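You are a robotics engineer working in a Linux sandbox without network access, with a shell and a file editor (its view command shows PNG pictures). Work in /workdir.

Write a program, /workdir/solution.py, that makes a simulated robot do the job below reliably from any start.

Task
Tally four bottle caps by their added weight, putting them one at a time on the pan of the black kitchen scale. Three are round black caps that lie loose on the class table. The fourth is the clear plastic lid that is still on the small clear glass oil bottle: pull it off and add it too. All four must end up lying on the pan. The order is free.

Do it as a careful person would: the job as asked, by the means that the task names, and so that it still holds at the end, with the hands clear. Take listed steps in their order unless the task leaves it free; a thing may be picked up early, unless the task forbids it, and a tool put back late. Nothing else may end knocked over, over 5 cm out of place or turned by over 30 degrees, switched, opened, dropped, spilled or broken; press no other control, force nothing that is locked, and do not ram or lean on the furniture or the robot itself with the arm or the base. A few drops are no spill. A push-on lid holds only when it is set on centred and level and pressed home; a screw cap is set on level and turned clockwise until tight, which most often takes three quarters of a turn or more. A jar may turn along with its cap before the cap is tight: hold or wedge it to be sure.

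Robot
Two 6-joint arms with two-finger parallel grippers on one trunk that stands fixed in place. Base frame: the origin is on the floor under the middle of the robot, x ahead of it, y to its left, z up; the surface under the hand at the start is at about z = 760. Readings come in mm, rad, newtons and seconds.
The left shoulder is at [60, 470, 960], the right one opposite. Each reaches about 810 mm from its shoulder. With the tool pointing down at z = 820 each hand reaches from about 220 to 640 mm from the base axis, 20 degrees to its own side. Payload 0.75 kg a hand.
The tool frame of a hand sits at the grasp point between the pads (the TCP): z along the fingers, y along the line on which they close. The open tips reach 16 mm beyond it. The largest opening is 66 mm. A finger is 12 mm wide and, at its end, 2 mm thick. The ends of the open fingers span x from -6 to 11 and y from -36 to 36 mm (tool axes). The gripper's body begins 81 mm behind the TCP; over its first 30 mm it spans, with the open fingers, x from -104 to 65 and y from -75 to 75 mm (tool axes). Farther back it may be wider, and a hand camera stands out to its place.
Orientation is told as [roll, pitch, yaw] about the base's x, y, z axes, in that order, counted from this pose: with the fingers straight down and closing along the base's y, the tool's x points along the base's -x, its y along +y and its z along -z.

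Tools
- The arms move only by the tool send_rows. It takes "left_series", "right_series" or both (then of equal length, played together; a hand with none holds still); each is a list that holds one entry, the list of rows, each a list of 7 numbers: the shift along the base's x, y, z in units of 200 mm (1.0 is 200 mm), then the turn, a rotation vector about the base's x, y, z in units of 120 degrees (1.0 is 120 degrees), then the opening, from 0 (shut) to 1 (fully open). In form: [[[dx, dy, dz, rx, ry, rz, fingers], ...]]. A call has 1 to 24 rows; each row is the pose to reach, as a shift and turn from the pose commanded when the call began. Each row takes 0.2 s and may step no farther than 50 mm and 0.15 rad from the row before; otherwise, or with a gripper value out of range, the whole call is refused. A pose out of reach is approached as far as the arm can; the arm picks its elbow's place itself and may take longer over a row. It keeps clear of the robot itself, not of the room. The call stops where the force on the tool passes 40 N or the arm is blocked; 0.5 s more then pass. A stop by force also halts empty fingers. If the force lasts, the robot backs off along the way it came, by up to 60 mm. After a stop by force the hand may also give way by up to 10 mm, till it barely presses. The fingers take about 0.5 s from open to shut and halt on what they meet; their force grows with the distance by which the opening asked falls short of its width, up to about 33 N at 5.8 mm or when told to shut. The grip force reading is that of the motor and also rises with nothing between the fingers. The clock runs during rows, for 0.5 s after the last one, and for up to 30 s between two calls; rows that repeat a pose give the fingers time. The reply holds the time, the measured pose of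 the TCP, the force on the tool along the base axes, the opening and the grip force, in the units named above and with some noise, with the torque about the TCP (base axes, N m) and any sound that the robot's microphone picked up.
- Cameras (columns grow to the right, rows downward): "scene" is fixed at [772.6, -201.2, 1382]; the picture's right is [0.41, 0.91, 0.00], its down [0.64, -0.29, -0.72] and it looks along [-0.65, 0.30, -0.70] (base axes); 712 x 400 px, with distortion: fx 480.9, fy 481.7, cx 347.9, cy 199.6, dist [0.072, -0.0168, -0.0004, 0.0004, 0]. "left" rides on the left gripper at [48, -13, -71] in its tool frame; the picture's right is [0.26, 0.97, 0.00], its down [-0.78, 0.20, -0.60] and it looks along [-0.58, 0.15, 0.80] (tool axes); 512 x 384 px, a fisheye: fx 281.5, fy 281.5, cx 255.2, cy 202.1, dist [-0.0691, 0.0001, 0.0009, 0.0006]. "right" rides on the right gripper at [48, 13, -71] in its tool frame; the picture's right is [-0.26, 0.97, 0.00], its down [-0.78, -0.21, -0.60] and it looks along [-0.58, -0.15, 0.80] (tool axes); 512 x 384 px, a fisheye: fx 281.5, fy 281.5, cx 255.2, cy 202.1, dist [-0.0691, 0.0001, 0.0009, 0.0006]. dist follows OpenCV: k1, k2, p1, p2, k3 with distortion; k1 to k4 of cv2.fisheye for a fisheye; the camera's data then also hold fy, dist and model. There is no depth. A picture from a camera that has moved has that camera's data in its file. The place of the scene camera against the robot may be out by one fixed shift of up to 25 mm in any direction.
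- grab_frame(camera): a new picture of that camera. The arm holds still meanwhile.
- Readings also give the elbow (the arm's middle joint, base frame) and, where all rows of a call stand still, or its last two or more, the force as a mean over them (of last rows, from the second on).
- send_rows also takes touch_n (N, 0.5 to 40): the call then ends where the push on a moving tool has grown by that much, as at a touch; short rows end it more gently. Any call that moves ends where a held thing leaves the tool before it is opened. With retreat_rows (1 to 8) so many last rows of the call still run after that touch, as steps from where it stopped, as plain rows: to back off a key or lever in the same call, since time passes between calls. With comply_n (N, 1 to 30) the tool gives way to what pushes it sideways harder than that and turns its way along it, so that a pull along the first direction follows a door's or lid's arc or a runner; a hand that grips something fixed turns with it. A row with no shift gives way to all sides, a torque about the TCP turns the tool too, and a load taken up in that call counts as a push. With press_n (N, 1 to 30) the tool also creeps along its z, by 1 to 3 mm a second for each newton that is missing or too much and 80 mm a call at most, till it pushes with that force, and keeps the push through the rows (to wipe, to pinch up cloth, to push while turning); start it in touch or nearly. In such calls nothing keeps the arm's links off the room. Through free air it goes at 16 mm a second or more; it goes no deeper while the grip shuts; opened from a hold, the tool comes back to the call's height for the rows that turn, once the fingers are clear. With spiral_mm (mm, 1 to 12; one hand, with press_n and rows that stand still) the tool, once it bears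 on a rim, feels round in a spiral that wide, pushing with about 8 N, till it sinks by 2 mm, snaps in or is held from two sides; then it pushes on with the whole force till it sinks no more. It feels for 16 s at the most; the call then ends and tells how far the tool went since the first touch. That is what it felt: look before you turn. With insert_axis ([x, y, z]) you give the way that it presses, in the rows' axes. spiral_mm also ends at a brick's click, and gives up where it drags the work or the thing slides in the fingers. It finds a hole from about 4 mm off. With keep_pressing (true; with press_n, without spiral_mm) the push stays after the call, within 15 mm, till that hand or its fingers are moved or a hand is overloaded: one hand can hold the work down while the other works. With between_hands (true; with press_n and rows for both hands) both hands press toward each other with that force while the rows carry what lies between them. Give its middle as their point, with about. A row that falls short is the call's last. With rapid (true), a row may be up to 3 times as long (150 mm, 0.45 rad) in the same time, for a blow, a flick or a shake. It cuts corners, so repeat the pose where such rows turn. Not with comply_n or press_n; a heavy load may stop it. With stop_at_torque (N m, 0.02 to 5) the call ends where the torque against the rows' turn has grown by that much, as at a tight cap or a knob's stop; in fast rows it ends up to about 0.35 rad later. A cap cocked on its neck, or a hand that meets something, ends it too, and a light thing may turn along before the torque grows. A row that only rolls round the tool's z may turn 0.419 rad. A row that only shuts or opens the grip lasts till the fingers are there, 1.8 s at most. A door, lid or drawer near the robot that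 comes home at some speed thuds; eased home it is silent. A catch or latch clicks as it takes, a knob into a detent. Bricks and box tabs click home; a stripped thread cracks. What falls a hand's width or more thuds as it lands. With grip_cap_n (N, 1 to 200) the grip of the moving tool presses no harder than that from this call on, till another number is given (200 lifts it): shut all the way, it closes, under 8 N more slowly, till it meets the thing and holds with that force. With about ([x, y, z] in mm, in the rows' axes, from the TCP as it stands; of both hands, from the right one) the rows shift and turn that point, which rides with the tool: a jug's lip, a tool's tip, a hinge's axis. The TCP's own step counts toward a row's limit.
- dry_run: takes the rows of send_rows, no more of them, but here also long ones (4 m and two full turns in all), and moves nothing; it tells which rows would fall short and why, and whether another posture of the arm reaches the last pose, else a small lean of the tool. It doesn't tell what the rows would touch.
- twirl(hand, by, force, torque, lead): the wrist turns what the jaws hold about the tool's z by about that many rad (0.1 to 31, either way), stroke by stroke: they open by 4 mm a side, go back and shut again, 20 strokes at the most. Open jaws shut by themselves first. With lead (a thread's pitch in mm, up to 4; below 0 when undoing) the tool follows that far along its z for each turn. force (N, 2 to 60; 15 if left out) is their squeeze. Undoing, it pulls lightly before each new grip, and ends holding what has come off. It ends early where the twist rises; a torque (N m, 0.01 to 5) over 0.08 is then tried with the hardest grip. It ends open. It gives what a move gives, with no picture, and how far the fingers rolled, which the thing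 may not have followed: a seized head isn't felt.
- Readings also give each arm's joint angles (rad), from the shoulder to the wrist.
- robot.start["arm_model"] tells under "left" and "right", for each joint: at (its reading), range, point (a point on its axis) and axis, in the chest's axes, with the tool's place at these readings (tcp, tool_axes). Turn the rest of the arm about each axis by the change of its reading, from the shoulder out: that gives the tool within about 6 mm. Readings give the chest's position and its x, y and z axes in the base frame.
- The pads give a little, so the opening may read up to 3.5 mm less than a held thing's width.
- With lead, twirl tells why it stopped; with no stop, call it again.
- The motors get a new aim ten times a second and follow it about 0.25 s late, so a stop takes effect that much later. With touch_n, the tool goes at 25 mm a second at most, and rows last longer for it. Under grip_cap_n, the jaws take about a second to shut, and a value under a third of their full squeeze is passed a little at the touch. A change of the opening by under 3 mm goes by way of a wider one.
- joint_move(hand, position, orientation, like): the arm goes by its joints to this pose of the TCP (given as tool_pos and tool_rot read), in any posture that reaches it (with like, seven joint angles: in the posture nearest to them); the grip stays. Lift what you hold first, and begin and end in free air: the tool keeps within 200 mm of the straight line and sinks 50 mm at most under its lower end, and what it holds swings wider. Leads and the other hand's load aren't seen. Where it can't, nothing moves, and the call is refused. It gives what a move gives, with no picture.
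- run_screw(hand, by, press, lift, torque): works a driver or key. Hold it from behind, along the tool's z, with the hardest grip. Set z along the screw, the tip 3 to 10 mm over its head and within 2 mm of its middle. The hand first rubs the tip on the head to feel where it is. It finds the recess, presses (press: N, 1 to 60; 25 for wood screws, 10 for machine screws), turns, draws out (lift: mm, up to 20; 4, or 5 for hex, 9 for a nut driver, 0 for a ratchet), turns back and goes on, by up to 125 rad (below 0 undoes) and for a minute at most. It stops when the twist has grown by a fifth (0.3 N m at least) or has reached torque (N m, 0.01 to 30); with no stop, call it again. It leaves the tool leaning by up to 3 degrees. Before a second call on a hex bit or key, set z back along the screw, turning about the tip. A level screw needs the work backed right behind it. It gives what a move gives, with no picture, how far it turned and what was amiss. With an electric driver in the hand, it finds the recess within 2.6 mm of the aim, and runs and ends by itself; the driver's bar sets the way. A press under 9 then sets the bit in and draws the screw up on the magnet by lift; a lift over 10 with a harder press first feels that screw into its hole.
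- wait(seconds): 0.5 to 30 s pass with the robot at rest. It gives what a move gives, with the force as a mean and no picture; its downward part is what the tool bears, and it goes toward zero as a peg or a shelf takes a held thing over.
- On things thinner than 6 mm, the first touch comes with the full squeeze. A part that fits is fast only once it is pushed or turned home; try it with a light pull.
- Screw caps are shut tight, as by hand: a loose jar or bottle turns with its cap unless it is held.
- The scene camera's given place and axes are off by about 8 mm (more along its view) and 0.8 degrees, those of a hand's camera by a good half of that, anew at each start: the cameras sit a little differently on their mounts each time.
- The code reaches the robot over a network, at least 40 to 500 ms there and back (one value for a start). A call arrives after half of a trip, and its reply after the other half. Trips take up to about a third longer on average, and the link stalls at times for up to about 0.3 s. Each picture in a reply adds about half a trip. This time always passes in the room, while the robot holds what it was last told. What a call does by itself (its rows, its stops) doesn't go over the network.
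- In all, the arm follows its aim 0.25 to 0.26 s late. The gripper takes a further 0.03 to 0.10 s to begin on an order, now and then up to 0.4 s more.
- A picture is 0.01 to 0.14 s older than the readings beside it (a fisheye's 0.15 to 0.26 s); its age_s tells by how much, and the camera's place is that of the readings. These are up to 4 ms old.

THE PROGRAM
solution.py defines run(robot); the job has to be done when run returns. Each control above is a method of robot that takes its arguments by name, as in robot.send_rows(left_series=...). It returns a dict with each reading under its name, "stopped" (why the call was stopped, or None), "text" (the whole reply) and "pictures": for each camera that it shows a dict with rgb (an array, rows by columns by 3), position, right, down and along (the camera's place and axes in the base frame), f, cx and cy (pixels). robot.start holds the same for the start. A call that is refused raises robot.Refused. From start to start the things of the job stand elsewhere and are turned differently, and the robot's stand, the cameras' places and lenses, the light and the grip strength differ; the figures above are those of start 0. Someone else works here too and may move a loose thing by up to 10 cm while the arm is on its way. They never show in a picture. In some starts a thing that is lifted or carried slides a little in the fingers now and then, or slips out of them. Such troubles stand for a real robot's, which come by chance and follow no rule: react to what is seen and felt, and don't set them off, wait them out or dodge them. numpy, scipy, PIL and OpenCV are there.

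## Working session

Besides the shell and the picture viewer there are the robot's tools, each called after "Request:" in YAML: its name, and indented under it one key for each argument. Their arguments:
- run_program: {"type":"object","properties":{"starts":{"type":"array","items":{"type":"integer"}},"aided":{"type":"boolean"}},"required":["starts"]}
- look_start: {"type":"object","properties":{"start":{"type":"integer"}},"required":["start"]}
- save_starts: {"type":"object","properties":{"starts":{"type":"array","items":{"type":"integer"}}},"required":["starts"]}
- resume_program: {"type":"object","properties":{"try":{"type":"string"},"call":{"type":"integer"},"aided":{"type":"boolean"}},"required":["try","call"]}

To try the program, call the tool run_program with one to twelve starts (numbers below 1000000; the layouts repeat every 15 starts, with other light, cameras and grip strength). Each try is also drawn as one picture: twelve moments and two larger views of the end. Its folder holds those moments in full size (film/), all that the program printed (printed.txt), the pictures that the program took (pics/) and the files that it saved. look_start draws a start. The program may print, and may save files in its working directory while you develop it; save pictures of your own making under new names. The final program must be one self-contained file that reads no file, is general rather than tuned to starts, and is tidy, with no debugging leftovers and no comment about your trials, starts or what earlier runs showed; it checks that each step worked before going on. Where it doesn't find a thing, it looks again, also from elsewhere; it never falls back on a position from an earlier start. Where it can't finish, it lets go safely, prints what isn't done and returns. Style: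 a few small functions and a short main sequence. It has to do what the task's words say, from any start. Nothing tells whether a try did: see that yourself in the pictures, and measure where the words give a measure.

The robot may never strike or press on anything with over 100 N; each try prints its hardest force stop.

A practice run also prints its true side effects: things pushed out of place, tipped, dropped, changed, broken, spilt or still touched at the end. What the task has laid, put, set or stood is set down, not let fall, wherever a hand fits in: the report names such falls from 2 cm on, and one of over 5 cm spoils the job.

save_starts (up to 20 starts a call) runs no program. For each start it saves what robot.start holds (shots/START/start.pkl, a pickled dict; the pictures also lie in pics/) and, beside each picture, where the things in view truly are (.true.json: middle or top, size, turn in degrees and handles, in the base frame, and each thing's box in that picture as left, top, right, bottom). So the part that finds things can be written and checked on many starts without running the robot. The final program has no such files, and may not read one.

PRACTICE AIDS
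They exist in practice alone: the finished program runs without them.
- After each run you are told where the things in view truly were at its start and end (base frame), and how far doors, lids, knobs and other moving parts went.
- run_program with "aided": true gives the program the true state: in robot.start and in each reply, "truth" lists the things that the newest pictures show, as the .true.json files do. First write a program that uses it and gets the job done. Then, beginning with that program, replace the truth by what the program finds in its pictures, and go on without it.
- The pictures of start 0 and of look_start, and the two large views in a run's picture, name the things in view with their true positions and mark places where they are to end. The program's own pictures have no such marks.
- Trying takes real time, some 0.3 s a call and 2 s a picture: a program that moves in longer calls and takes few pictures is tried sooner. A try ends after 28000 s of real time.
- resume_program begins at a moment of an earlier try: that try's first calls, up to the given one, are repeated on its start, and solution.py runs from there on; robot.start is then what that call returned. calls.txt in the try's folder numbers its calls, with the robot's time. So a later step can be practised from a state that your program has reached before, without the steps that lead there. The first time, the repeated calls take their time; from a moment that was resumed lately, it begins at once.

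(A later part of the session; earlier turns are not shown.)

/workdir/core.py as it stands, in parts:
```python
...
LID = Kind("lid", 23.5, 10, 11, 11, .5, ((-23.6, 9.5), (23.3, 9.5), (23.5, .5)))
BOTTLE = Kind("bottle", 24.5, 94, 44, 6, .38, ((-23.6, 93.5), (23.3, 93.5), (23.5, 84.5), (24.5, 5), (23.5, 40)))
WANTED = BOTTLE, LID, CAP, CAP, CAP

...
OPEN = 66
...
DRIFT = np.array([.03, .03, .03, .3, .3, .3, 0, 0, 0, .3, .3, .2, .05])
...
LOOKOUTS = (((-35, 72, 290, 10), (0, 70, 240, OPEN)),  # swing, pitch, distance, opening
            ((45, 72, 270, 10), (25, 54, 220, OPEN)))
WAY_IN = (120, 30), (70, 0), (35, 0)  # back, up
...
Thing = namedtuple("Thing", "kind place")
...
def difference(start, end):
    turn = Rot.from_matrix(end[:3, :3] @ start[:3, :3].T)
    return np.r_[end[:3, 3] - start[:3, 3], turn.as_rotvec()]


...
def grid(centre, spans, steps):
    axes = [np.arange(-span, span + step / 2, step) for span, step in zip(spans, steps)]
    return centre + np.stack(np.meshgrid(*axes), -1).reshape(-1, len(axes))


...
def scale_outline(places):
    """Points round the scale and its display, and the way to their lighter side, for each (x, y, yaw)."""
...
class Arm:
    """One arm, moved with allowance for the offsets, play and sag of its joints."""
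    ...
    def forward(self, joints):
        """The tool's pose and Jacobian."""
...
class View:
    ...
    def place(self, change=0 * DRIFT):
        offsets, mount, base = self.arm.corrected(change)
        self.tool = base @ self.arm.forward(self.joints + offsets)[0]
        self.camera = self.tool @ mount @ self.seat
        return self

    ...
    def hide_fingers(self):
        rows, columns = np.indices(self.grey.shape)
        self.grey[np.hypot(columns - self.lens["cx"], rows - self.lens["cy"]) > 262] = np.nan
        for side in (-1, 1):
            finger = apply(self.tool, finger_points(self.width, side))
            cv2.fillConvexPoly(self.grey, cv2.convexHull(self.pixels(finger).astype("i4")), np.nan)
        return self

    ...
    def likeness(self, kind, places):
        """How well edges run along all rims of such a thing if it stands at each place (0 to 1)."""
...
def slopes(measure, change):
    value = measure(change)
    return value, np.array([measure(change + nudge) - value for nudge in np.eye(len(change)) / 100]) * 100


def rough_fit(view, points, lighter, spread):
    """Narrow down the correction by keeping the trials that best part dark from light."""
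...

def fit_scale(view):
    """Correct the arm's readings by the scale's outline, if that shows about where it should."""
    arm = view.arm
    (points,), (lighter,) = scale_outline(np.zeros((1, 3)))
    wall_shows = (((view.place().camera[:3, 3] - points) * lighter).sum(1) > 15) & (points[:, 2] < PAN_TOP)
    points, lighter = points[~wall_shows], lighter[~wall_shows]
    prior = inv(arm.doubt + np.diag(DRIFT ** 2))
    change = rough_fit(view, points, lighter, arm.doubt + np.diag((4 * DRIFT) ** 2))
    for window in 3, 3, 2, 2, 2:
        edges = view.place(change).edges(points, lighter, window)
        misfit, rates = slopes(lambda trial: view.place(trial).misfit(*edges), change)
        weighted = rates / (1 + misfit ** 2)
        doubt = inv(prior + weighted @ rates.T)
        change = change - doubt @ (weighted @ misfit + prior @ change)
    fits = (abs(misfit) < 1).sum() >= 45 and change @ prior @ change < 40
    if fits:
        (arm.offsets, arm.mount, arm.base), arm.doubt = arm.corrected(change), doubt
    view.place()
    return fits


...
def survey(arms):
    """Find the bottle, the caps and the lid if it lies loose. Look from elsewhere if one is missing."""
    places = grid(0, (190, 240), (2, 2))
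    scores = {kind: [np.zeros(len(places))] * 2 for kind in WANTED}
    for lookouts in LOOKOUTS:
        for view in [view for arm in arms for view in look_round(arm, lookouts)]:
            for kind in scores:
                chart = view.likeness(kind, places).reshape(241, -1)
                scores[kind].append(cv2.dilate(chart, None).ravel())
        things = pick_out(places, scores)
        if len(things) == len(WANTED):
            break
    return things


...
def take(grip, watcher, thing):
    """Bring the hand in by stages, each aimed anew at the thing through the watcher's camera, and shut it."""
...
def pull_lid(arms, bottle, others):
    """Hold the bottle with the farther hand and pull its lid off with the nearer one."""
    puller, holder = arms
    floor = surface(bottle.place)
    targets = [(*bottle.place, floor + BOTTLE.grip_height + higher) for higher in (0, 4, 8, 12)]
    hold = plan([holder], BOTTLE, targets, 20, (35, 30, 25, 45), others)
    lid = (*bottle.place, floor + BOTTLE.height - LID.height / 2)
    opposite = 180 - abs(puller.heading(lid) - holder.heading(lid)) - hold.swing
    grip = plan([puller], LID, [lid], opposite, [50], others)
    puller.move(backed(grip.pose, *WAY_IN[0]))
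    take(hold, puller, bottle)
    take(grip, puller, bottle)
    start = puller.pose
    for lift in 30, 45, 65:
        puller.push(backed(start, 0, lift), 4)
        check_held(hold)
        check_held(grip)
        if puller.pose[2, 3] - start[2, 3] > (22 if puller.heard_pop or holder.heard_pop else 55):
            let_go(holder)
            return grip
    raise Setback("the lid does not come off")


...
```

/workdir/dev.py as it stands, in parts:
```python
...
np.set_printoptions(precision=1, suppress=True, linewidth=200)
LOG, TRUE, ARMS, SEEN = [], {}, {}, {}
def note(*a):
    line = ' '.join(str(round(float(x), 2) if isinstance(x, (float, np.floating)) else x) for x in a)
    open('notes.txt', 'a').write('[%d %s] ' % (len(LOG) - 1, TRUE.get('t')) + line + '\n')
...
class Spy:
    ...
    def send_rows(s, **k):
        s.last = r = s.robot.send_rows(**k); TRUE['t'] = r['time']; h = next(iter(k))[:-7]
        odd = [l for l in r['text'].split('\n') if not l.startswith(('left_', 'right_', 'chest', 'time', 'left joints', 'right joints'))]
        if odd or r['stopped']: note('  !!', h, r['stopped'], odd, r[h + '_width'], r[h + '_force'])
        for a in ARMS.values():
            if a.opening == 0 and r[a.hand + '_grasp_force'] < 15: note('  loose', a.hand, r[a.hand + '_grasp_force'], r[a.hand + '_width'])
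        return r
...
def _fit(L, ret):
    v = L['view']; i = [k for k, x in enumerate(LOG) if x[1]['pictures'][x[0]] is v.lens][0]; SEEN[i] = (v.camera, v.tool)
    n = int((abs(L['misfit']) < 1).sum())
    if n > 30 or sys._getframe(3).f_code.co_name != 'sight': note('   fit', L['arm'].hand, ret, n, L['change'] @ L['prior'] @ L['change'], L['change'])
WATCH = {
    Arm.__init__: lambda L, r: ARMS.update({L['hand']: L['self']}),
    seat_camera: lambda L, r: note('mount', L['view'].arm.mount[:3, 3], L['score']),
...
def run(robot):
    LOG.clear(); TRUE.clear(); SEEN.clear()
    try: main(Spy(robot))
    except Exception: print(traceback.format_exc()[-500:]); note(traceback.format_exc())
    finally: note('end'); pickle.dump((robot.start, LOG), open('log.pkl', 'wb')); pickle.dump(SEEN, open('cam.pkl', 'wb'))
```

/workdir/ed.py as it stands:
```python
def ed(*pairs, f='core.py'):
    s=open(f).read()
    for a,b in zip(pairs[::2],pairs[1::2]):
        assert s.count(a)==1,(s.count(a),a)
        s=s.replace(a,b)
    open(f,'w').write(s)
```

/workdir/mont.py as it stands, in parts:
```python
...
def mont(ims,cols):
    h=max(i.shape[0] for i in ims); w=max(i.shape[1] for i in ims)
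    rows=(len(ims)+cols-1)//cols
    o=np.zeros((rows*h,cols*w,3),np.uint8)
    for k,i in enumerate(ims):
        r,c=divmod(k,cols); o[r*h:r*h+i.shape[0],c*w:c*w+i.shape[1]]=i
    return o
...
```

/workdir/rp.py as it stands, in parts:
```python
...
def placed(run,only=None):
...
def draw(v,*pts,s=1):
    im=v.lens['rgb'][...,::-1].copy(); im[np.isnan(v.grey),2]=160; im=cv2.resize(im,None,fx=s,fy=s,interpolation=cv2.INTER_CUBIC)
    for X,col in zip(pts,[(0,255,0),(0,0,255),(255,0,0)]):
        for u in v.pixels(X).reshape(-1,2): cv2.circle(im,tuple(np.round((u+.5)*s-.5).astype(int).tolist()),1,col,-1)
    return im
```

View /workdir/v/a.png

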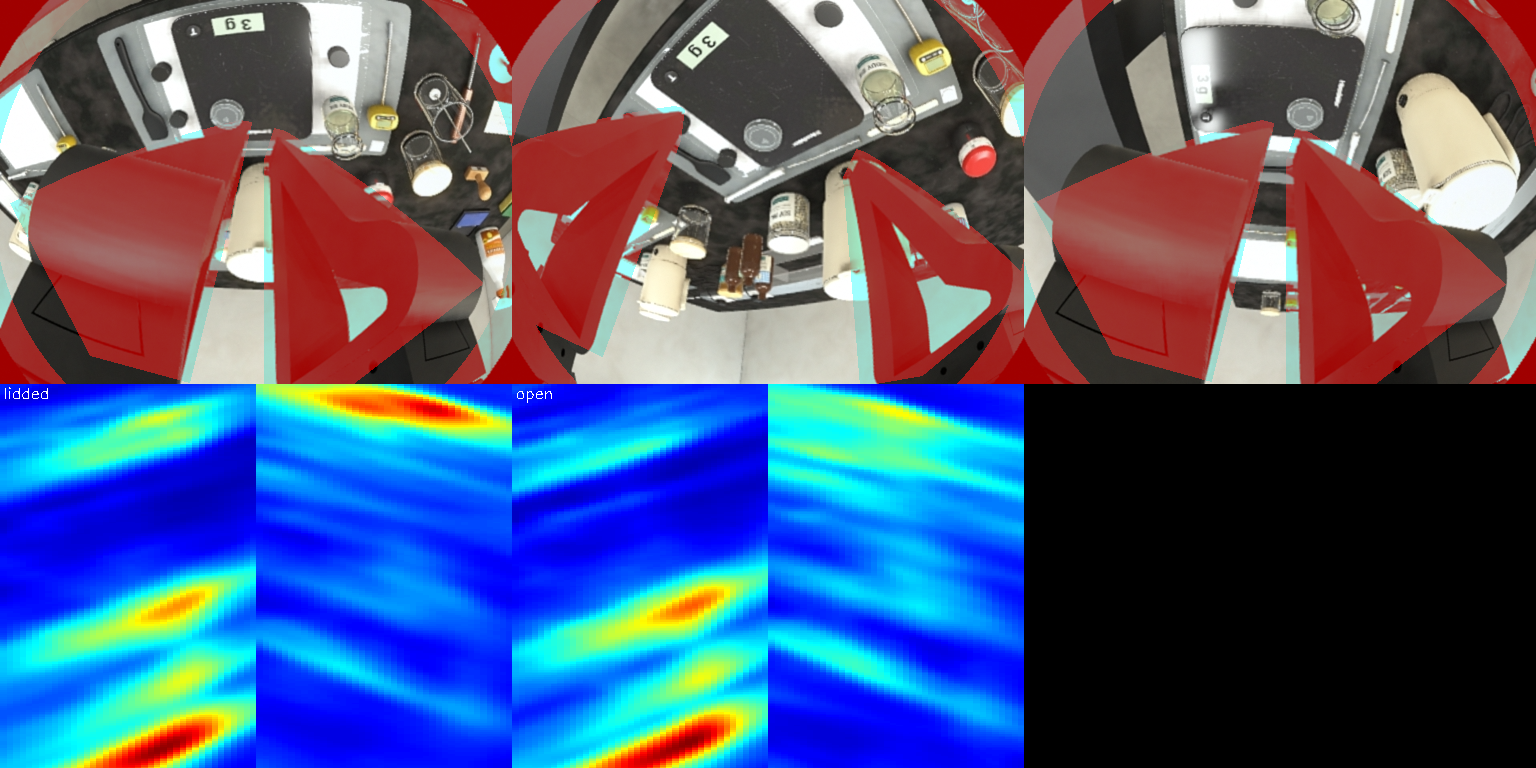

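```bash
cd /workdir && cat > q2.py <<'E'
from rp import *
G=grid(0,(190,240),(2,2))
SETS={'old':BOTTLE.rims,'A':((23.2,2),(24.3,20),(24,40),(-19.5,93),(19,82)),'B':((23.2,2),(24.3,20),(24,40),(-19.5,93)),'C':((23.2,2),(24,40),(-19.5,93)),'D':((23.2,2),(24.3,20),(24,40))}
res={}
for run in sorted(glob.glob('runs/009_*'))+sorted(glob.glob('runs/010_*')):
  for n,ids in (('lidded',(1,2,6,7)),('open',(26,35))) if '009' in run else (('lidded',(3,4,8,9)),('open',(20,21,22,23))):
    V=list(placed(run,ids))
    if len(V)<2 or 'oil bottle' not in V[0][2]: continue
    c=V[0][2]['oil bottle'][0][:2]; d=norm(G-c,axis=1)
    for k,r in SETS.items():
        S=[v.hide_fingers().likeness(BOTTLE._replace(rims=r),G).reshape(241,-1) for i,v,T in V]; m=np.sort([np.maximum(s,.95*cv2.dilate(s,None)).ravel() for s in S],0)[-2:].mean(0)
        res.setdefault((n,k),[]).append((m[d<8].max(),m[d>25].max(),d[m.argmax()]))
for k in sorted(res): r=np.array(res[k]); print(k,'true',r[:,0],'false',r[:,1],'err',r[:,2].max())
E
python q2.py; cat > q3.py <<'E'
from rp import *
for run in ('runs/010_start0','runs/010_start3'):
  for i,v,T in placed(run,(10,12)):
    a=v.arm; v.hide_fingers(); o=a.offsets; b=a.base; a.doubt=a.doubt+np.diag([0,0,0,2,2,2,0,0,0,0,0,0,0])**2
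    print(run,i,fit_scale(v),np.degrees(a.offsets-o),(a.base@inv(b))[:3,3],a.joints)
E
python q3.py
```

```text
('lidded', 'A') true [0.44 0.5  0.57 0.53 0.53 0.56 0.49 0.52 0.57 0.55 0.51 0.55] false [0.33 0.34 0.33 0.3  0.27 0.28 0.34 0.35 0.27 0.31 0.3  0.24] err 2.23606797749979
('lidded', 'B') true [0.47 0.52 0.6  0.55 0.58 0.59 0.53 0.56 0.59 0.57 0.57 0.59] false [0.34 0.34 0.35 0.3  0.27 0.28 0.34 0.37 0.3  0.33 0.29 0.28] err 1.0
('lidded', 'C') true [0.51 0.54 0.63 0.61 0.63 0.63 0.58 0.61 0.64 0.61 0.64 0.64] false [0.34 0.38 0.34 0.3  0.3  0.3  0.35 0.39 0.3  0.35 0.29 0.29] err 1.0
('lidded', 'D') true [0.42 0.52 0.59 0.54 0.56 0.58 0.54 0.54 0.57 0.54 0.53 0.56] false [0.41 0.44 0.4  0.38 0.37 0.4  0.42 0.41 0.37 0.38 0.37 0.36] err 1.0
('lidded', 'old') true [0.45 0.47 0.55 0.5  0.52 0.54 0.5  0.52 0.52 0.52 0.51 0.52] false [0.29 0.35 0.3  0.31 0.3  0.29 0.31 0.31 0.28 0.29 0.32 0.3 ] err 1.0
('open', 'A') true [0.32 0.4  0.42 0.47 0.43 0.42 0.43 0.43 0.39 0.41 0.48 0.53] false [0.23 0.33 0.22 0.25 0.25 0.27 0.3  0.28 0.27 0.3  0.28 0.25] err 3.605551275463989
('open', 'B') true [0.35 0.47 0.49 0.5  0.49 0.45 0.47 0.47 0.46 0.46 0.54 0.55] false [0.27 0.31 0.27 0.28 0.28 0.29 0.31 0.3  0.28 0.32 0.29 0.28] err 3.605551275463989
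('open', 'C') true [0.4  0.49 0.53 0.55 0.52 0.49 0.5  0.5  0.48 0.51 0.57 0.58] false [0.26 0.32 0.26 0.28 0.26 0.27 0.34 0.28 0.28 0.32 0.29 0.29] err 3.0
('open', 'D') true [0.38 0.48 0.52 0.49 0.52 0.49 0.48 0.49 0.49 0.49 0.55 0.54] false [0.33 0.36 0.33 0.34 0.36 0.37 0.38 0.38 0.36 0.38 0.39 0.38] err 3.605551275463989
('open', 'old') true [0.2  0.23 0.23 0.46 0.23 0.25 0.26 0.27 0.23 0.24 0.29 0.28] false [0.26 0.29 0.3  0.29 0.29 0.29 0.26 0.24 0.28 0.29 0.3  0.3 ] err 138.3979768638256
runs/010_start0 10 False [0. 0. 0. 0. 0. 0.] [0. 0. 0.] [ 0.71  0.42  1.11  0.3   1.46 -1.06]
runs/010_start0 12 False [0. 0. 0. 0. 0. 0.] [0. 0. 0.] [ 0.65  0.3   1.32  0.29  1.4  -1.08]
runs/010_start3 10 False [0. 0. 0. 0. 0. 0.] [0. 0. 0.] [ 0.61  0.36  1.21  0.25  1.41 -1.04]
runs/010_start3 12 False [0. 0. 0. 0. 0. 0.] [0. 0. 0.] [ 0.67  0.58  0.85  0.28  1.56 -1.08]
```

```bash
cd /workdir && cat > q3.py <<'E'
from rp import *
ims=[]
for run in ('runs/010_start0','runs/010_start3'):
  for i,v,T in placed(run,(10,12)):
    a=v.arm; v.hide_fingers(); (p,),(l,)=scale_outline(np.zeros((1,3))); ims.append(draw(v.place(),p,s=2)[:400,150:850]); print(v.lens['age_s'],difference(a.reading,a.forward(a.joints)[0]))
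cv2.imwrite('v/a.png',mont(ims,2))
E
python q3.py; sed -n 24,34p runs/010_start0/calls.txt | cut -c1-200
```

```text
0.234 [-0.  0.  0.  0. -0.  0.]
0.191 [-0. -0.  0. -0. -0. -0.]
0.19 [-0.  0.  0. -0. -0. -0.]
0.222 [-0. -0. -0. -0. -0. -0.]
24 38.0 s send_rows
25 47.8 s send_rows
26 48.0 s grab_frame
27 51.8 s send_rows
28 52.0 s grab_frame
29 56.3 s send_rows
30 61.0 s send_rows
31 61.1 s grab_frame
32 64.9 s send_rows
33 65.0 s grab_frame
34 69.3 s send_rows
```

View /workdir/v/a.png

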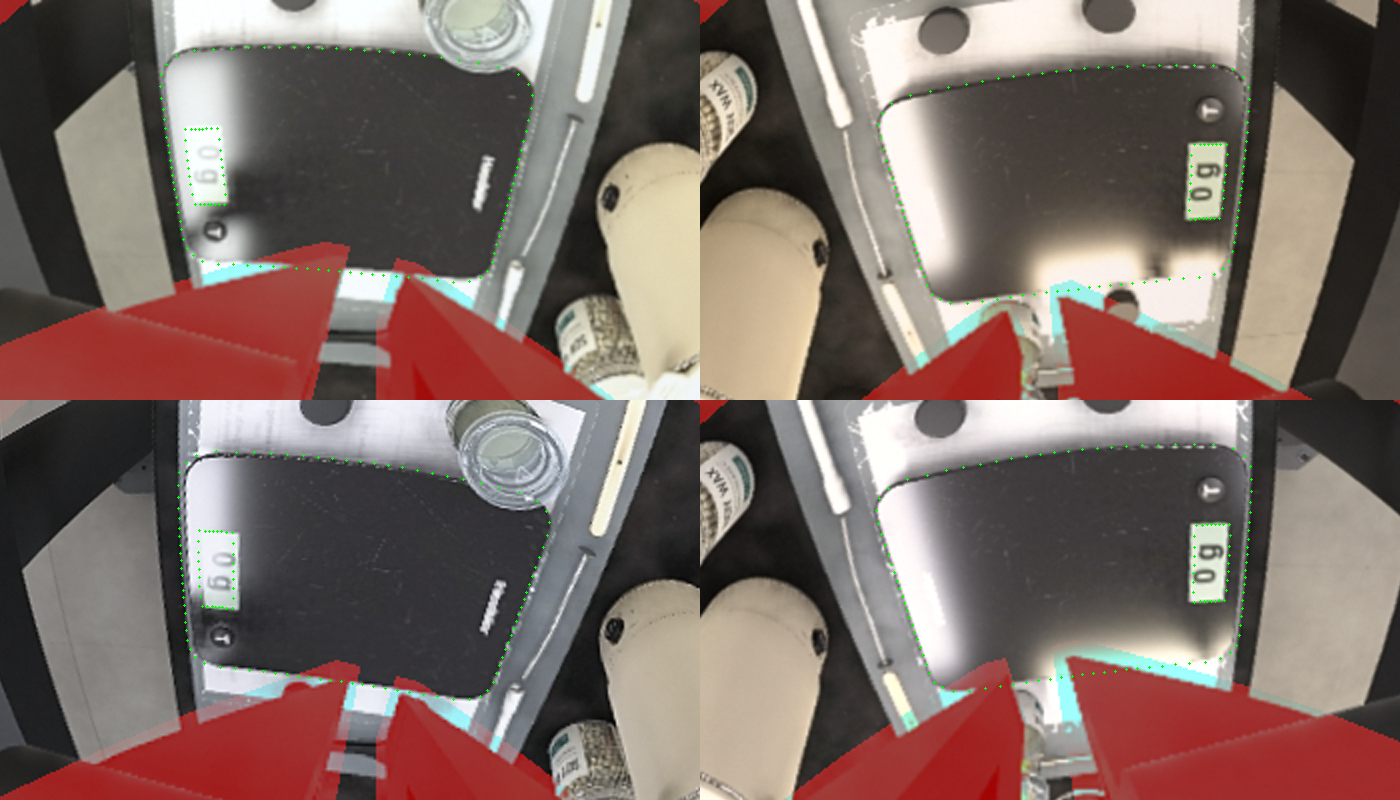

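```bash
cd /workdir && python - <<'E'
from ed import ed
ed('''.38, ((-23.6, 93.5), (23.3, 93.5), (23.5, 84.5), (24.5, 5), (23.5, 40)))
''','''.36, ((-19.5, 93), (24, 40), (23.2, 2)))
SHUT_BOTTLE = BOTTLE._replace(rims=((-23.6, 93.5), (23.3, 93.5), (23.5, 85), (24, 40), (23.2, 2)))
''',
'(45, 72, 270, 10)','(15, 72, 310, OPEN)',
'scores[kind].append(cv2.dilate(chart, None).ravel())','scores[kind].append(np.maximum(chart, .95 * cv2.dilate(chart, None)).ravel())',
'''    take(hold, puller, bottle)
    take(grip, puller, bottle)
''','''    for each in hold, grip:
        take(each, puller, Thing(SHUT_BOTTLE, bottle.place))
''',
'''def fit_scale(view):
''','''def fine_fit(view, points, lighter, change):
    """Draw the outline onto the nearest edges. Gives the support for the correction, itself and its doubt."""
    prior = inv(view.arm.doubt + np.diag(DRIFT ** 2))
    for window in 3, 3, 2, 2, 2:
        edges = view.place(change).edges(points, lighter, window)
        misfit, rates = slopes(lambda trial: view.place(trial).misfit(*edges), change)
        weighted = rates / (1 + misfit ** 2)
        doubt = inv(prior + weighted @ rates.T)
        change = change - doubt @ (weighted @ misfit + prior @ change)
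    return (abs(misfit) < 1).sum() - change @ prior @ change / 2, change, doubt


def fit_scale(view):
''',
'''    prior = inv(arm.doubt + np.diag(DRIFT ** 2))
    change = rough_fit(view, points, lighter, arm.doubt + np.diag((4 * DRIFT) ** 2))
    for window in 3, 3, 2, 2, 2:
        edges = view.place(change).edges(points, lighter, window)
        misfit, rates = slopes(lambda trial: view.place(trial).misfit(*edges), change)
        weighted = rates / (1 + misfit ** 2)
        doubt = inv(prior + weighted @ rates.T)
        change = change - doubt @ (weighted @ misfit + prior @ change)
    fits = (abs(misfit) < 1).sum() >= 45 and change @ prior @ change < 40
''','''    guesses = 0 * DRIFT, rough_fit(view, points, lighter, arm.doubt + np.diag((4 * DRIFT) ** 2))
    support, change, doubt = max((fine_fit(view, points, lighter, guess) for guess in guesses), key=lambda fit: fit[0])
    fits = support > 45
''')
ed('''    n = int((abs(L['misfit']) < 1).sum())
''','''    n = int(L['support'])
''',"n, L['change'] @ L['prior'] @ L['change'], L['change']","n, L['change']",f='dev.py')
E
cat core.py dev.py > solution.py
```

```text
(no output)
```

Request:
run_program:
  starts: [0,3,7,8]
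  aided: true

```text
start 0: the program ran to its end; ended at 326 s after 163 calls; force stops 0; side effects: none; picture: runs/011_start0/film.png
truly, at the start (base frame, mm): bottle cap middle [350.0, 100.0, 770.0], turned -90.0 degrees; kitchen scale pan top [398.0, -20.0, 780.0], turned -90.0 degrees; bottle cap middle [350.0, -140.0, 770.0], turned -90.0 degrees; bottle cap middle [440.0, -140.0, 770.0], turned -90.0 degrees; oil bottle middle [440.0, 105.0, 807.0], turned -90.0 degrees; plastic lid middle [440.0, 105.0, 851.0], turned -90.0 degrees; kitchen scale tare button middle [294.0, -75.0, 781.0], slid to -0.0 (shut 0.0, open 2.0); candle wick middle [395.0, 258.0, 833.0], turned -90.0 degrees; probe cap middle [303.0, 171.0, 765.0], turned -89.0 degrees; kitchen scale middle [380.0, -20.0, 771.0], turned -90.0 degrees; wicked jar middle [395.0, 258.0, 800.0], turned -90.0 degrees; spatula middle [378.0, -187.0, 765.0], turned -1.0 degrees; thermometer middle [377.0, 172.0, 774.0], turned -89.0 degrees; laminated menu middle [382.0, -10.0, 761.0], turned -91.0 degrees; work mat middle [400.0, -15.0, 760.0], turned -90.0 degrees; wooden lid middle [510.0, 260.0, 839.0], turned -90.0 degrees
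truly, at the end (base frame, mm): bottle cap middle [362.0, 14.0, 788.0], turned -94.0 degrees; kitchen scale pan top [398.0, -20.0, 780.0], turned -90.0 degrees; bottle cap middle [365.0, -56.0, 788.0], turned -85.0 degrees; bottle cap middle [434.0, 14.0, 788.0], turned -78.0 degrees; oil bottle middle [440.0, 105.0, 807.0], turned -90.0 degrees; candle wick middle [395.0, 258.0, 833.0], turned -90.0 degrees; wicked jar middle [395.0, 258.0, 800.0], turned -90.0 degrees; probe cap middle [303.0, 170.0, 765.0], turned -89.0 degrees; candle snuffer middle [305.0, 400.0, 776.0], turned -90.0 degrees; probe cap middle [305.0, -408.0, 765.0], turned -92.0 degrees; spatula middle [378.0, -187.0, 765.0], turned -1.0 degrees; kitchen scale tare button middle [294.0, -75.0, 781.0], slid to -0.0 (shut 0.0, open 2.0); arc lighter middle [379.0, 324.0, 767.0], turned -87.0 degrees; wooden lid middle [510.0, 260.0, 839.0], turned -90.0 degrees; thermometer middle [377.0, 172.0, 774.0], turned -89.0 degrees; wooden lid middle [518.0, -333.0, 839.0], turned -90.0 degrees
truly, parts that move: kitchen scale tare button slides from 0 (shut) to 2 (open) mm: -0 at the start, -0 to -0 on the way, -0 at the end; power button slides from 0 (shut) to 1 (open) mm: -0 at the start, -0 to -0 on the way, -0 at the end; unit button slides from 0 (shut) to 1 (open) mm: -0 at the start, -0 to -0 on the way, -0 at the end; dial turns from 0 (shut) to 355 (open) degrees: 0 at the start, 0 to 0 on the way, 0 at the end; melter heat switch turns from 0 (shut) to 14 (open) degrees: -0 at the start, -0 to -0 on the way, -0 at the end; lighter button slides from 0 (shut) to 1 (open) mm: -0 at the start, -0 to -0 on the way, -0 at the end
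Done: the three caps and the lid lie on the pan.

start 3: the program ran to its end; ended at 346 s after 162 calls; force stops 0; side effects: none; picture: runs/011_start3/film.png
truly, at the start (base frame, mm): bottle cap middle [400.0, 150.0, 770.0], turned -90.0 degrees; kitchen scale pan top [448.0, 30.0, 780.0], turned -90.0 degrees; bottle cap middle [400.0, -90.0, 770.0], turned -90.0 degrees; bottle cap middle [490.0, -90.0, 770.0], turned -90.0 degrees; oil bottle middle [490.0, 155.0, 807.0], turned -90.0 degrees; kitchen scale tare button middle [344.0, -25.0, 781.0], slid to -0.0 (shut 0.0, open 2.0); spatula middle [428.0, -137.0, 765.0], turned -1.0 degrees; kitchen scale middle [430.0, 30.0, 771.0], turned -90.0 degrees; laminated menu middle [432.0, 40.0, 761.0], turned -91.0 degrees; work mat middle [450.0, 35.0, 760.0], turned -90.0 degrees; wick tube middle [564.0, -111.0, 767.0], turned 2.0 degrees; plastic lid middle [490.0, 155.0, 851.0], turned -90.0 degrees; wooden lid middle [568.0, -283.0, 839.0], turned -90.0 degrees; screw lid middle [647.0, -95.0, 840.0], turned -95.0 degrees; melter lid middle [650.0, 36.0, 938.0], turned 174.0 degrees; probe cap middle [355.0, -358.0, 765.0], turned -92.0 degrees
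truly, at the end (base frame, mm): bottle cap middle [413.0, -6.0, 788.0], turned -100.0 degrees; kitchen scale pan top [448.0, 30.0, 780.0], turned -90.0 degrees; bottle cap middle [483.0, -5.0, 788.0], turned -90.0 degrees; bottle cap middle [450.0, 13.0, 788.0], turned -111.0 degrees; oil bottle middle [491.0, 154.0, 807.0], turned -90.0 degrees; probe cap middle [353.0, 221.0, 764.0], turned -89.0 degrees; candle wick middle [445.0, 308.0, 833.0], turned -90.0 degrees; probe cap middle [355.0, -358.0, 765.0], turned -92.0 degrees; wicked jar middle [445.0, 308.0, 800.0], turned -90.0 degrees; lighter button middle [445.0, 375.0, 775.0], slid to -0.0 (shut 0.0, open 1.0); spatula middle [428.0, -137.0, 765.0], turned -1.0 degrees; thermometer middle [427.0, 222.0, 774.0], turned -89.0 degrees; arc lighter middle [429.0, 374.0, 767.0], turned -87.0 degrees; plastic lid middle [414.0, 63.0, 785.0], turned -42.0 degrees; kitchen scale tare button middle [344.0, -25.0, 781.0], slid to -0.0 (shut 0.0, open 2.0); thermometer middle [429.0, -360.0, 774.0], turned -92.0 degrees
truly, parts that move: kitchen scale tare button slides from 0 (shut) to 2 (open) mm: -0 at the start, -0 to -0 on the way, -0 at the end; lighter button slides from 0 (shut) to 1 (open) mm: -0 at the start, -0 to -0 on the way, -0 at the end; power button slides from 0 (shut) to 1 (open) mm: -0 at the start, -0 to -0 on the way, -0 at the end; unit button slides from 0 (shut) to 1 (open) mm: -0 at the start, -0 to -0 on the way, -0 at the end; dial turns from 0 (shut) to 355 (open) degrees: 0 at the start, 0 to 0 on the way, 0 at the end; melter heat switch turns from 0 (shut) to 14 (open) degrees: -0 at the start, -0 to -0 on the way, -0 at the end
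Done: the three caps and the lid lie on the pan.

start 7: the program ran to its end; ended at 376 s after 195 calls; force stops 0; side effects: none; picture: runs/011_start7/film.png
truly, at the start (base frame, mm): bottle cap middle [350.0, 50.0, 770.0], turned -90.0 degrees; kitchen scale pan top [398.0, -70.0, 780.0], turned -90.0 degrees; bottle cap middle [350.0, -190.0, 770.0], turned -90.0 degrees; bottle cap middle [440.0, -190.0, 770.0], turned -90.0 degrees; oil bottle middle [463.0, 55.0, 807.0], turned 8.0 degrees; wooden lid middle [518.0, -383.0, 839.0], turned -90.0 degrees; screw lid middle [597.0, -196.0, 840.0], turned -95.0 degrees; spatula middle [378.0, -237.0, 765.0], turned -1.0 degrees; plastic lid middle [463.0, 55.0, 851.0], turned 8.0 degrees; wick tube middle [514.0, -211.0, 767.0], turned 2.0 degrees; candle wick middle [395.0, 208.0, 833.0], turned -90.0 degrees; candle jar middle [518.0, -383.0, 800.0], turned -90.0 degrees; melter lid middle [600.0, -64.0, 938.0], turned 174.0 degrees; wax jar middle [597.0, -196.0, 802.0], turned -95.0 degrees; probe cap middle [303.0, 120.0, 765.0], turned -89.0 degrees; wicked jar middle [395.0, 208.0, 800.0], turned -90.0 degrees
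truly, at the end (base frame, mm): bottle cap middle [435.0, -36.0, 788.0], turned -77.0 degrees; kitchen scale pan top [398.0, -70.0, 780.0], turned -90.0 degrees; bottle cap middle [361.0, -108.0, 788.0], turned -84.0 degrees; bottle cap middle [433.0, -105.0, 788.0], turned -82.0 degrees; oil bottle middle [469.0, 54.0, 807.0], turned 6.0 degrees; candle wick middle [395.0, 208.0, 833.0], turned -90.0 degrees; candle snuffer middle [305.0, 350.0, 776.0], turned -90.0 degrees; kitchen scale tare button middle [294.0, -125.0, 781.0], slid to -0.0 (shut 0.0, open 2.0); wicked jar middle [395.0, 208.0, 800.0], turned -90.0 degrees; lighter button middle [395.0, 275.0, 775.0], slid to -0.0 (shut 0.0, open 1.0); spatula middle [378.0, -237.0, 765.0], turned -1.0 degrees; probe cap middle [303.0, 120.0, 764.0], turned -89.0 degrees; arc lighter middle [379.0, 274.0, 767.0], turned -87.0 degrees; probe cap middle [305.0, -458.0, 765.0], turned -92.0 degrees; wooden lid middle [510.0, 210.0, 839.0], turned -90.0 degrees; wooden lid middle [518.0, -383.0, 839.0], turned -90.0 degrees
truly, parts that move: lighter button slides from 0 (shut) to 1 (open) mm: -0 at the start, -0 to -0 on the way, -0 at the end; kitchen scale tare button slides from 0 (shut) to 2 (open) mm: -0 at the start, -0 to -0 on the way, -0 at the end; unit button slides from 0 (shut) to 1 (open) mm: -0 at the start, -0 to -0 on the way, -0 at the end; power button slides from 0 (shut) to 1 (open) mm: -0 at the start, -0 to -0 on the way, -0 at the end; dial turns from 0 (shut) to 355 (open) degrees: 0 at the start, 0 to 0 on the way, 0 at the end; melter heat switch turns from 0 (shut) to 14 (open) degrees: -0 at the start, -0 to -0 on the way, -0 at the end
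Setback: the left hand stays 8 mm from its goal.
Done: the three caps and the lid lie on the pan.

start 8: the program ran to its end; ended at 313 s after 165 calls; force stops 0; side effects: none; picture: runs/011_start8/film.png
truly, at the start (base frame, mm): bottle cap middle [400.0, 100.0, 770.0], turned -90.0 degrees; kitchen scale pan top [448.0, -20.0, 780.0], turned -90.0 degrees; bottle cap middle [400.0, -140.0, 770.0], turned -90.0 degrees; bottle cap middle [490.0, -140.0, 770.0], turned -90.0 degrees; oil bottle middle [493.0, 108.0, 807.0], turned 87.0 degrees; kitchen scale tare button middle [344.0, -75.0, 781.0], slid to -0.0 (shut 0.0, open 2.0); plastic lid middle [493.0, 108.0, 851.0], turned 87.0 degrees; probe cap middle [353.0, 170.0, 765.0], turned -89.0 degrees; candle wick middle [445.0, 258.0, 833.0], turned -90.0 degrees; kitchen scale middle [430.0, -20.0, 771.0], turned -90.0 degrees; wicked jar middle [445.0, 258.0, 800.0], turned -90.0 degrees; spatula middle [428.0, -187.0, 765.0], turned -1.0 degrees; laminated menu middle [432.0, -10.0, 761.0], turned -91.0 degrees; thermometer middle [427.0, 172.0, 774.0], turned -89.0 degrees; work mat middle [450.0, -16.0, 760.0], turned -90.0 degrees; wooden lid middle [560.0, 260.0, 839.0], turned -90.0 degrees
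truly, at the end (base frame, mm): bottle cap middle [412.0, 15.0, 788.0], turned -95.0 degrees; kitchen scale pan top [448.0, -20.0, 780.0], turned -90.0 degrees; bottle cap middle [414.0, -56.0, 788.0], turned -85.0 degrees; bottle cap middle [481.0, 12.0, 788.0], turned -79.0 degrees; oil bottle middle [497.0, 109.0, 807.0], turned 87.0 degrees; candle wick middle [445.0, 258.0, 833.0], turned -90.0 degrees; probe cap middle [353.0, 170.0, 764.0], turned -89.0 degrees; candle snuffer middle [355.0, 400.0, 776.0], turned -90.0 degrees; wicked jar middle [445.0, 258.0, 800.0], turned -90.0 degrees; probe cap middle [355.0, -408.0, 765.0], turned -92.0 degrees; lighter button middle [445.0, 325.0, 775.0], slid to -0.0 (shut 0.0, open 1.0); kitchen scale tare button middle [344.0, -75.0, 781.0], slid to -0.0 (shut 0.0, open 2.0); spatula middle [428.0, -187.0, 765.0], turned -1.0 degrees; arc lighter middle [429.0, 324.0, 767.0], turned -87.0 degrees; thermometer middle [427.0, 172.0, 774.0], turned -89.0 degrees; wooden lid middle [560.0, 260.0, 839.0], turned -90.0 degrees
truly, parts that move: kitchen scale tare button slides from 0 (shut) to 2 (open) mm: -0 at the start, -0 to -0 on the way, -0 at the end; lighter button slides from 0 (shut) to 1 (open) mm: -0 at the start, -0 to -0 on the way, -0 at the end; power button slides from 0 (shut) to 1 (open) mm: -0 at the start, -0 to -0 on the way, -0 at the end; unit button slides from 0 (shut) to 1 (open) mm: -0 at the start, -0 to -0 on the way, -0 at the end; dial turns from 0 (shut) to 355 (open) degrees: 0 at the start, 0 to 0 on the way, 0 at the end; melter heat switch turns from 0 (shut) to 14 (open) degrees: -0 at the start, -0 to -0 on the way, -0 at the end
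Done: the three caps and the lid lie on the pan.
```

```bash
cd /workdir && cp core.py core_v1.py && grep -v "fit.*True" runs/011_start7/notes.txt | cut -c1-300; grep -h "plan\|took" runs/011_start3/notes.txt
```

```text
[2 11.5] mount [0.7 0.3 1.7] 0.78
[2 11.5] find True 412.0 -42.0 6.0 0.92
[7 27.6] mount [ 3.8  3.3 -6.6] 0.78
[7 27.6] find True 404.0 -82.0 0.0 0.97
[9 37.2] SURVEY 4  bottle [ 66. 124.] 0.58 e[ 1. -1.] (next bottle 0.35 [160. 200.]) | (next lid 0.36 [ 58. 202.]) | cap [-48. 120.] 0.85 e[0. 0.] cap [ -48. -120.] 0.68 e[0. 0.] cap [  42. -120.] 0.58 e[0. 0.] (next cap 0.34 [ 56. 186.]) |
[13 61.7] SURVEY 8  bottle [ 66. 124.] 0.58 e[ 1. -1.] (next bottle 0.39 [ 186. -120.]) | (next lid 0.37 [ 46. 186.]) | cap [-48. 120.] 0.85 e[0. 0.] cap [ -48. -120.] 0.69 e[0. 0.] cap [  42. -120.] 0.67 e[0. 0.] (next cap 0.40 [ 40. 164.]) |
[13 61.7] plan right bottle [ 66. 124. 806.] 20 35 room 14.42
[13 61.7] plan left lid [ 66. 124. 851.] 62.07 50 room 26.44
[14 75.8]  sight bottle 0.42 [-1.   1.5] e [0.  0.5]
[15 78.2]  sight bottle 0.43 [-1.   1.5] e [0.  0.5]
[16 80.1]  sight bottle 0.45 [3. 2.] e [4. 1.]
[16 84.4] took bottle 47.5 [-1.4 -0.1  0.3]
[17 88.6]    fit left False 37 [-0.   0.  -0.  -0.   0.1  0.  -0.  -0.  -0.  -0.1  0.   0.1 -0.1]
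[17 88.6]  sight bottle 0.45 [7. 0.] e [4. 1.]
[18 92.4]    fit left False 39 [ 0.   0.   0.   0.   0.6  0.1 -0.  -0.  -0.  -0.   0.1  0.2 -0. ]
[18 92.4]  sight bottle 0.55 [6.  1.5] e [3.  2.5]
[19 94.3]  sight bottle 0.53 [5.5 1.5] e [2.5 2.5]
[19 98.5] took lid 45.5 [ 0.3 -2.4  1.3]
[19 101.4]   !! left None ['heard: pop'] 45.5 [11.3, -7.3, -2.9]
[19 113.1] pulled 30 23.59 45.5
[19 113.1] plan left lid [-35.  35. 793.] 52.07 50 room 8.66
[23 154.3] SURVEY 4  bottle [ 72. 124.] 0.53 e[1. 0.] (next bottle 0.35 [158. 198.]) | lid [-38.  36.] 0.79 e[-1.  0.] (next lid 0.37 [ 60. 202.]) | cap [-48. 120.] 0.85 e[0. 0.] cap [ -48. -120.] 0.68 e[0. 0.] cap [  42. -120.] 0.58 e[0. 0.] (next cap 0.37 [-114. -166.]) |
[23 154.3] plan left cap [-48. 120. 772.] 0 70 room 9.8
[24 162.2]  sight cap 0.86 [ 0.5 -0.5] e [ 0.5 -0.5]
[25 164.5]  sight cap 0.8 [-1.  0.] e [-1.  0.]
[26 166.4]    fit left False 38 [ 0.  -0.1  0.1 -0.1 -0.1 -0.2  0.   0.   0.   0.3 -0.3  0.4  0. ]
[26 166.4]  sight cap 0.82 [-1.5  1. ] e [-1.5  1. ]
[26 170.2] took cap 26.5 [-1.  -0.  -1.6]
[26 172.4] plan left cap [ 35.  35. 792.] -10 70 room 10.09
[26 177.9] SETBACK the left hand stays 8 mm from its goal
[30 211.4] SURVEY 4  bottle [ 72. 124.] 0.47 e[1. 0.] (next bottle 0.35 [160. 196.]) | lid [-38.  36.] 0.77 e[-1.  0.] (next lid 0.38 [ 60. 200.]) | cap [-48. 116.] 0.80 e[ 1. -1.] cap [ -48. -120.] 0.69 e[0. 0.] cap [  42. -120.] 0.60 e[0. 0.] (next cap 0.35 [102. 192.]) |
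[30 211.4] plan left cap [-48. 116. 772.] 0 70 room 8.37
[31 218.8]  sight cap 0.86 [-0.5  0.5] e [ 0.5 -0.5]
[32 222.6]  sight cap 0.81 [-1.5  1. ] e [-0.5  0. ]
[33 224.5]    fit left False 36 [ 0.  -0.   0.   0.   0.1 -0.  -0.   0.   0.   0.1 -0.2  0.2  0. ]
[33 224.5]  sight cap 0.84 [-1.5  1.5] e [-0.5  0.5]
[33 228.4] took cap 26.4 [ 1.3 -0.2 -0.2]
[33 230.6] plan left cap [ 35.  35. 792.] -10 70 room 10.16
[37 267.1] SURVEY 4  bottle [ 72. 122.] 0.51 e[ 1. -2.] (next bottle 0.37 [160. 196.]) | lid [-38.  38.] 0.78 e[-1.  2.] (next lid 0.36 [ 60. 202.]) | cap [36. 34.] 0.85 e[-1.  0.] cap [ -48. -120.] 0.68 e[0. 0.] cap [  42. -120.] 0.57 e[0. 0.] (next cap 0.34 [ 56. 186.]) |
[37 267.1] plan right cap [ -48. -120.  772.] 0 70 room 8.57
[38 277.0]  sight cap 0.8 [0. 1.] e [0. 1.]
[39 279.3]  sight cap 0.84 [-0.5  0. ] e [-0.5  0. ]
[40 281.4]  sight cap 0.84 [-1.   0.5] e [-1.   0.5]
[40 285.2] took cap 26.3 [0.9 2.8 0.3]
[40 287.4] plan right cap [-35. -35. 792.] 0 70 room 26.48
[44 322.4] SURVEY 4  bottle [ 72. 124.] 0.49 e[1. 0.] (next bottle 0.36 [160. 196.]) | lid [-38.  36.] 0.78 e[-1.  0.] (next lid 0.35 [ 60. 198.]) | cap [36. 34.] 0.83 e[-1.  0.] cap [-38. -38.] 0.75 e[-1.  0.] cap [  42. -120.] 0.59 e[0. 0.] (next cap 0.38 [-114. -166.]) |
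[44 322.4] plan right cap [  42. -120.  772.] 0 70 room 6.57
[45 330.1]    fit right False 32 [-0.  -0.   0.   0.1 -0.   0.  -0.   0.  -0.   0.   0.   0.   0. ]
[45 330.1]  sight cap 0.75 [0.  0.5] e [0.  0.5]
[46 332.4]  sight cap 0.8 [0. 0.] e [0. 0.]
[47 334.3]  sight cap 0.81 [-1.  0.] e [-1.  0.]
[47 338.1] took cap 26.5 [ 1.3 -0.3  0.2]
[47 340.3] plan right cap [ 35. -35. 792.] 0 70 room 19.78
[51 376.2] SURVEY 4  bottle [ 72. 122.] 0.52 e[ 1. -2.] (next bottle 0.37 [160. 196.]) | lid [-38.  36.] 0.75 e[-1.  0.] (next lid 0.36 [  56. -168.]) | cap [36. 34.] 0.83 e[-1.  0.] cap [-38. -38.] 0.75 e[-1.  0.] cap [ 34. -34.] 0.73 e[-1.  1.] (next cap 0.36 [-114. -168.]) |
[51 376.2] end
[13 67.6] plan right bottle [ 42. 126. 806.] 10 30 room 8.44
[13 67.6] plan left lid [ 42. 126. 851.] 78.19 50 room 29.42
[16 94.8] took bottle 47.7 [-1.8  0.5 -0.7]
[19 105.9] took lid 45.3 [-0.5  0.  -0.3]
[19 121.3] plan left lid [-35.  35. 793.] 18.19 50 room 7.69
[23 164.6] plan left cap [-48. 120. 772.] 0 70 room 8.41
[26 181.1] took cap 26.4 [-0.1 -0.2  0.5]
[26 183.5] plan left cap [-35. -35. 792.] 0 70 room 12.76
[30 223.8] plan right cap [ -50. -120.  772.] 0 70 room 9.72
[33 240.9] took cap 26.6 [0.8 0.8 0.9]
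[33 243.4] plan right cap [ 35. -35. 792.] 0 70 room 9.89
[37 283.8] plan right cap [  42. -120.  772.] 0 70 room 7.74
[40 303.3] took cap 25.9 [ 0.3 -0.4  0.5]
[40 305.7] plan right cap [  0.  -17.5 792. ] -30 70 room 6.01
```

View /workdir/runs/011_start7/film.png

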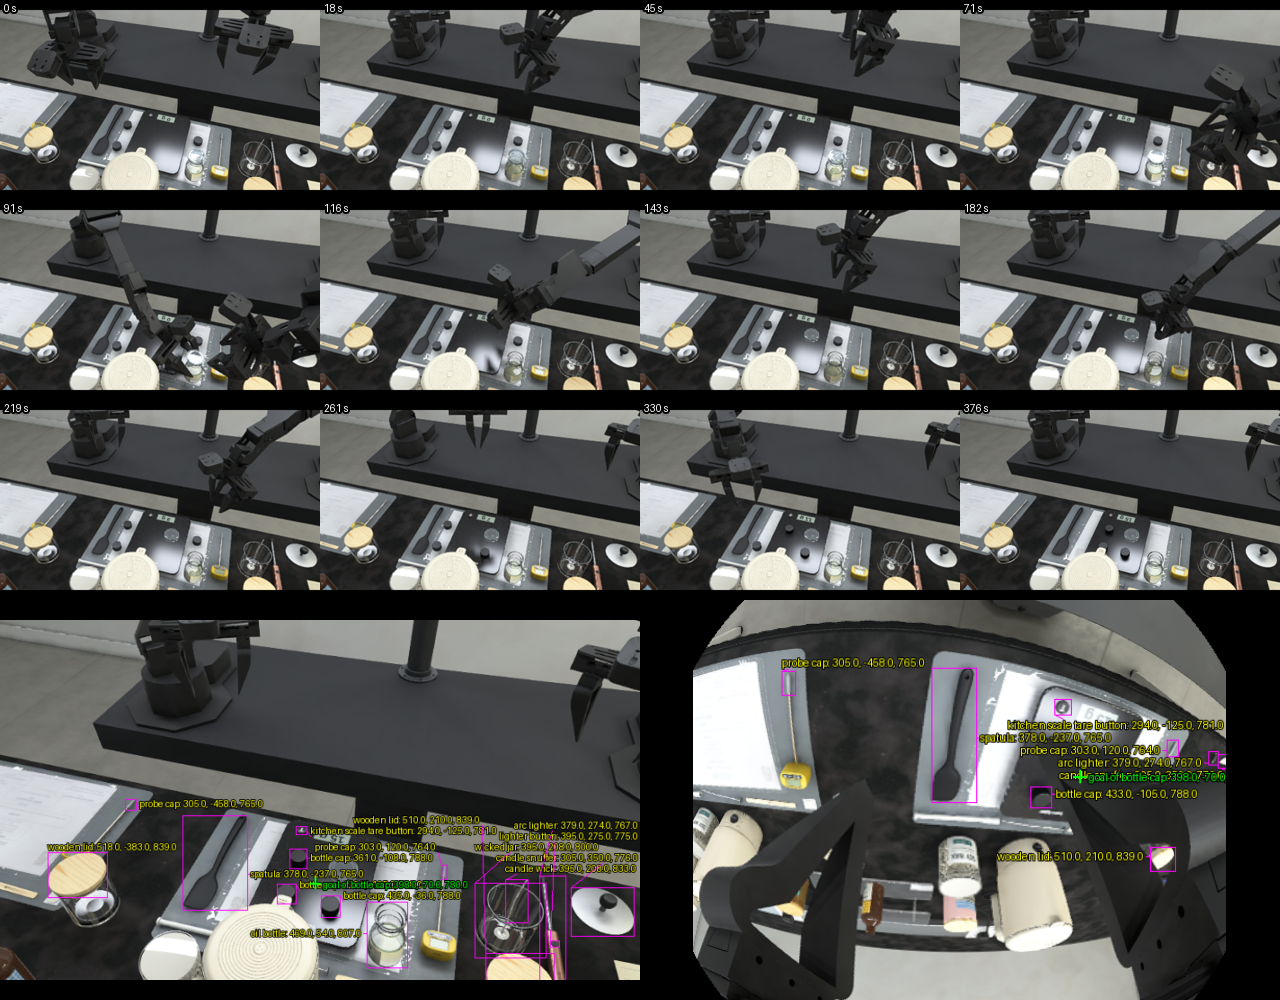

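```bash
cd /workdir && python - <<'E'
from ed import ed
ed("LOG, TRUE, ARMS, SEEN = [], {}, {}, {}","LOG, TRUE, ARMS, SEEN, SENT = [], {}, {}, {}, []",
"h = next(iter(k))[:-7]\n","h = next(iter(k))[:-7]; SENT.append((h, k[h + '_series'][0], {a: b for a, b in r.items() if a.startswith((h, 'time'))}))\n",
"    Arm.__init__:","    Arm.push: lambda L, r: open('pushes.txt', 'a').write('%s %s %s step %s n %d miss %s\\n' % (TRUE['t'], L['self'].hand, sys._getframe(4).f_code.co_name, L['step'], len(L['path']), difference(L['goal'], L['self'].pose)[:3])),\n    Arm.__init__:",
"SEEN.clear()","SEEN.clear(); SENT.clear()","note('end');","note('end'); pickle.dump(SENT, open('sent.pkl', 'wb'));",f='dev.py')
E
cat core.py dev.py > solution.py
```

```text
(no output)
```

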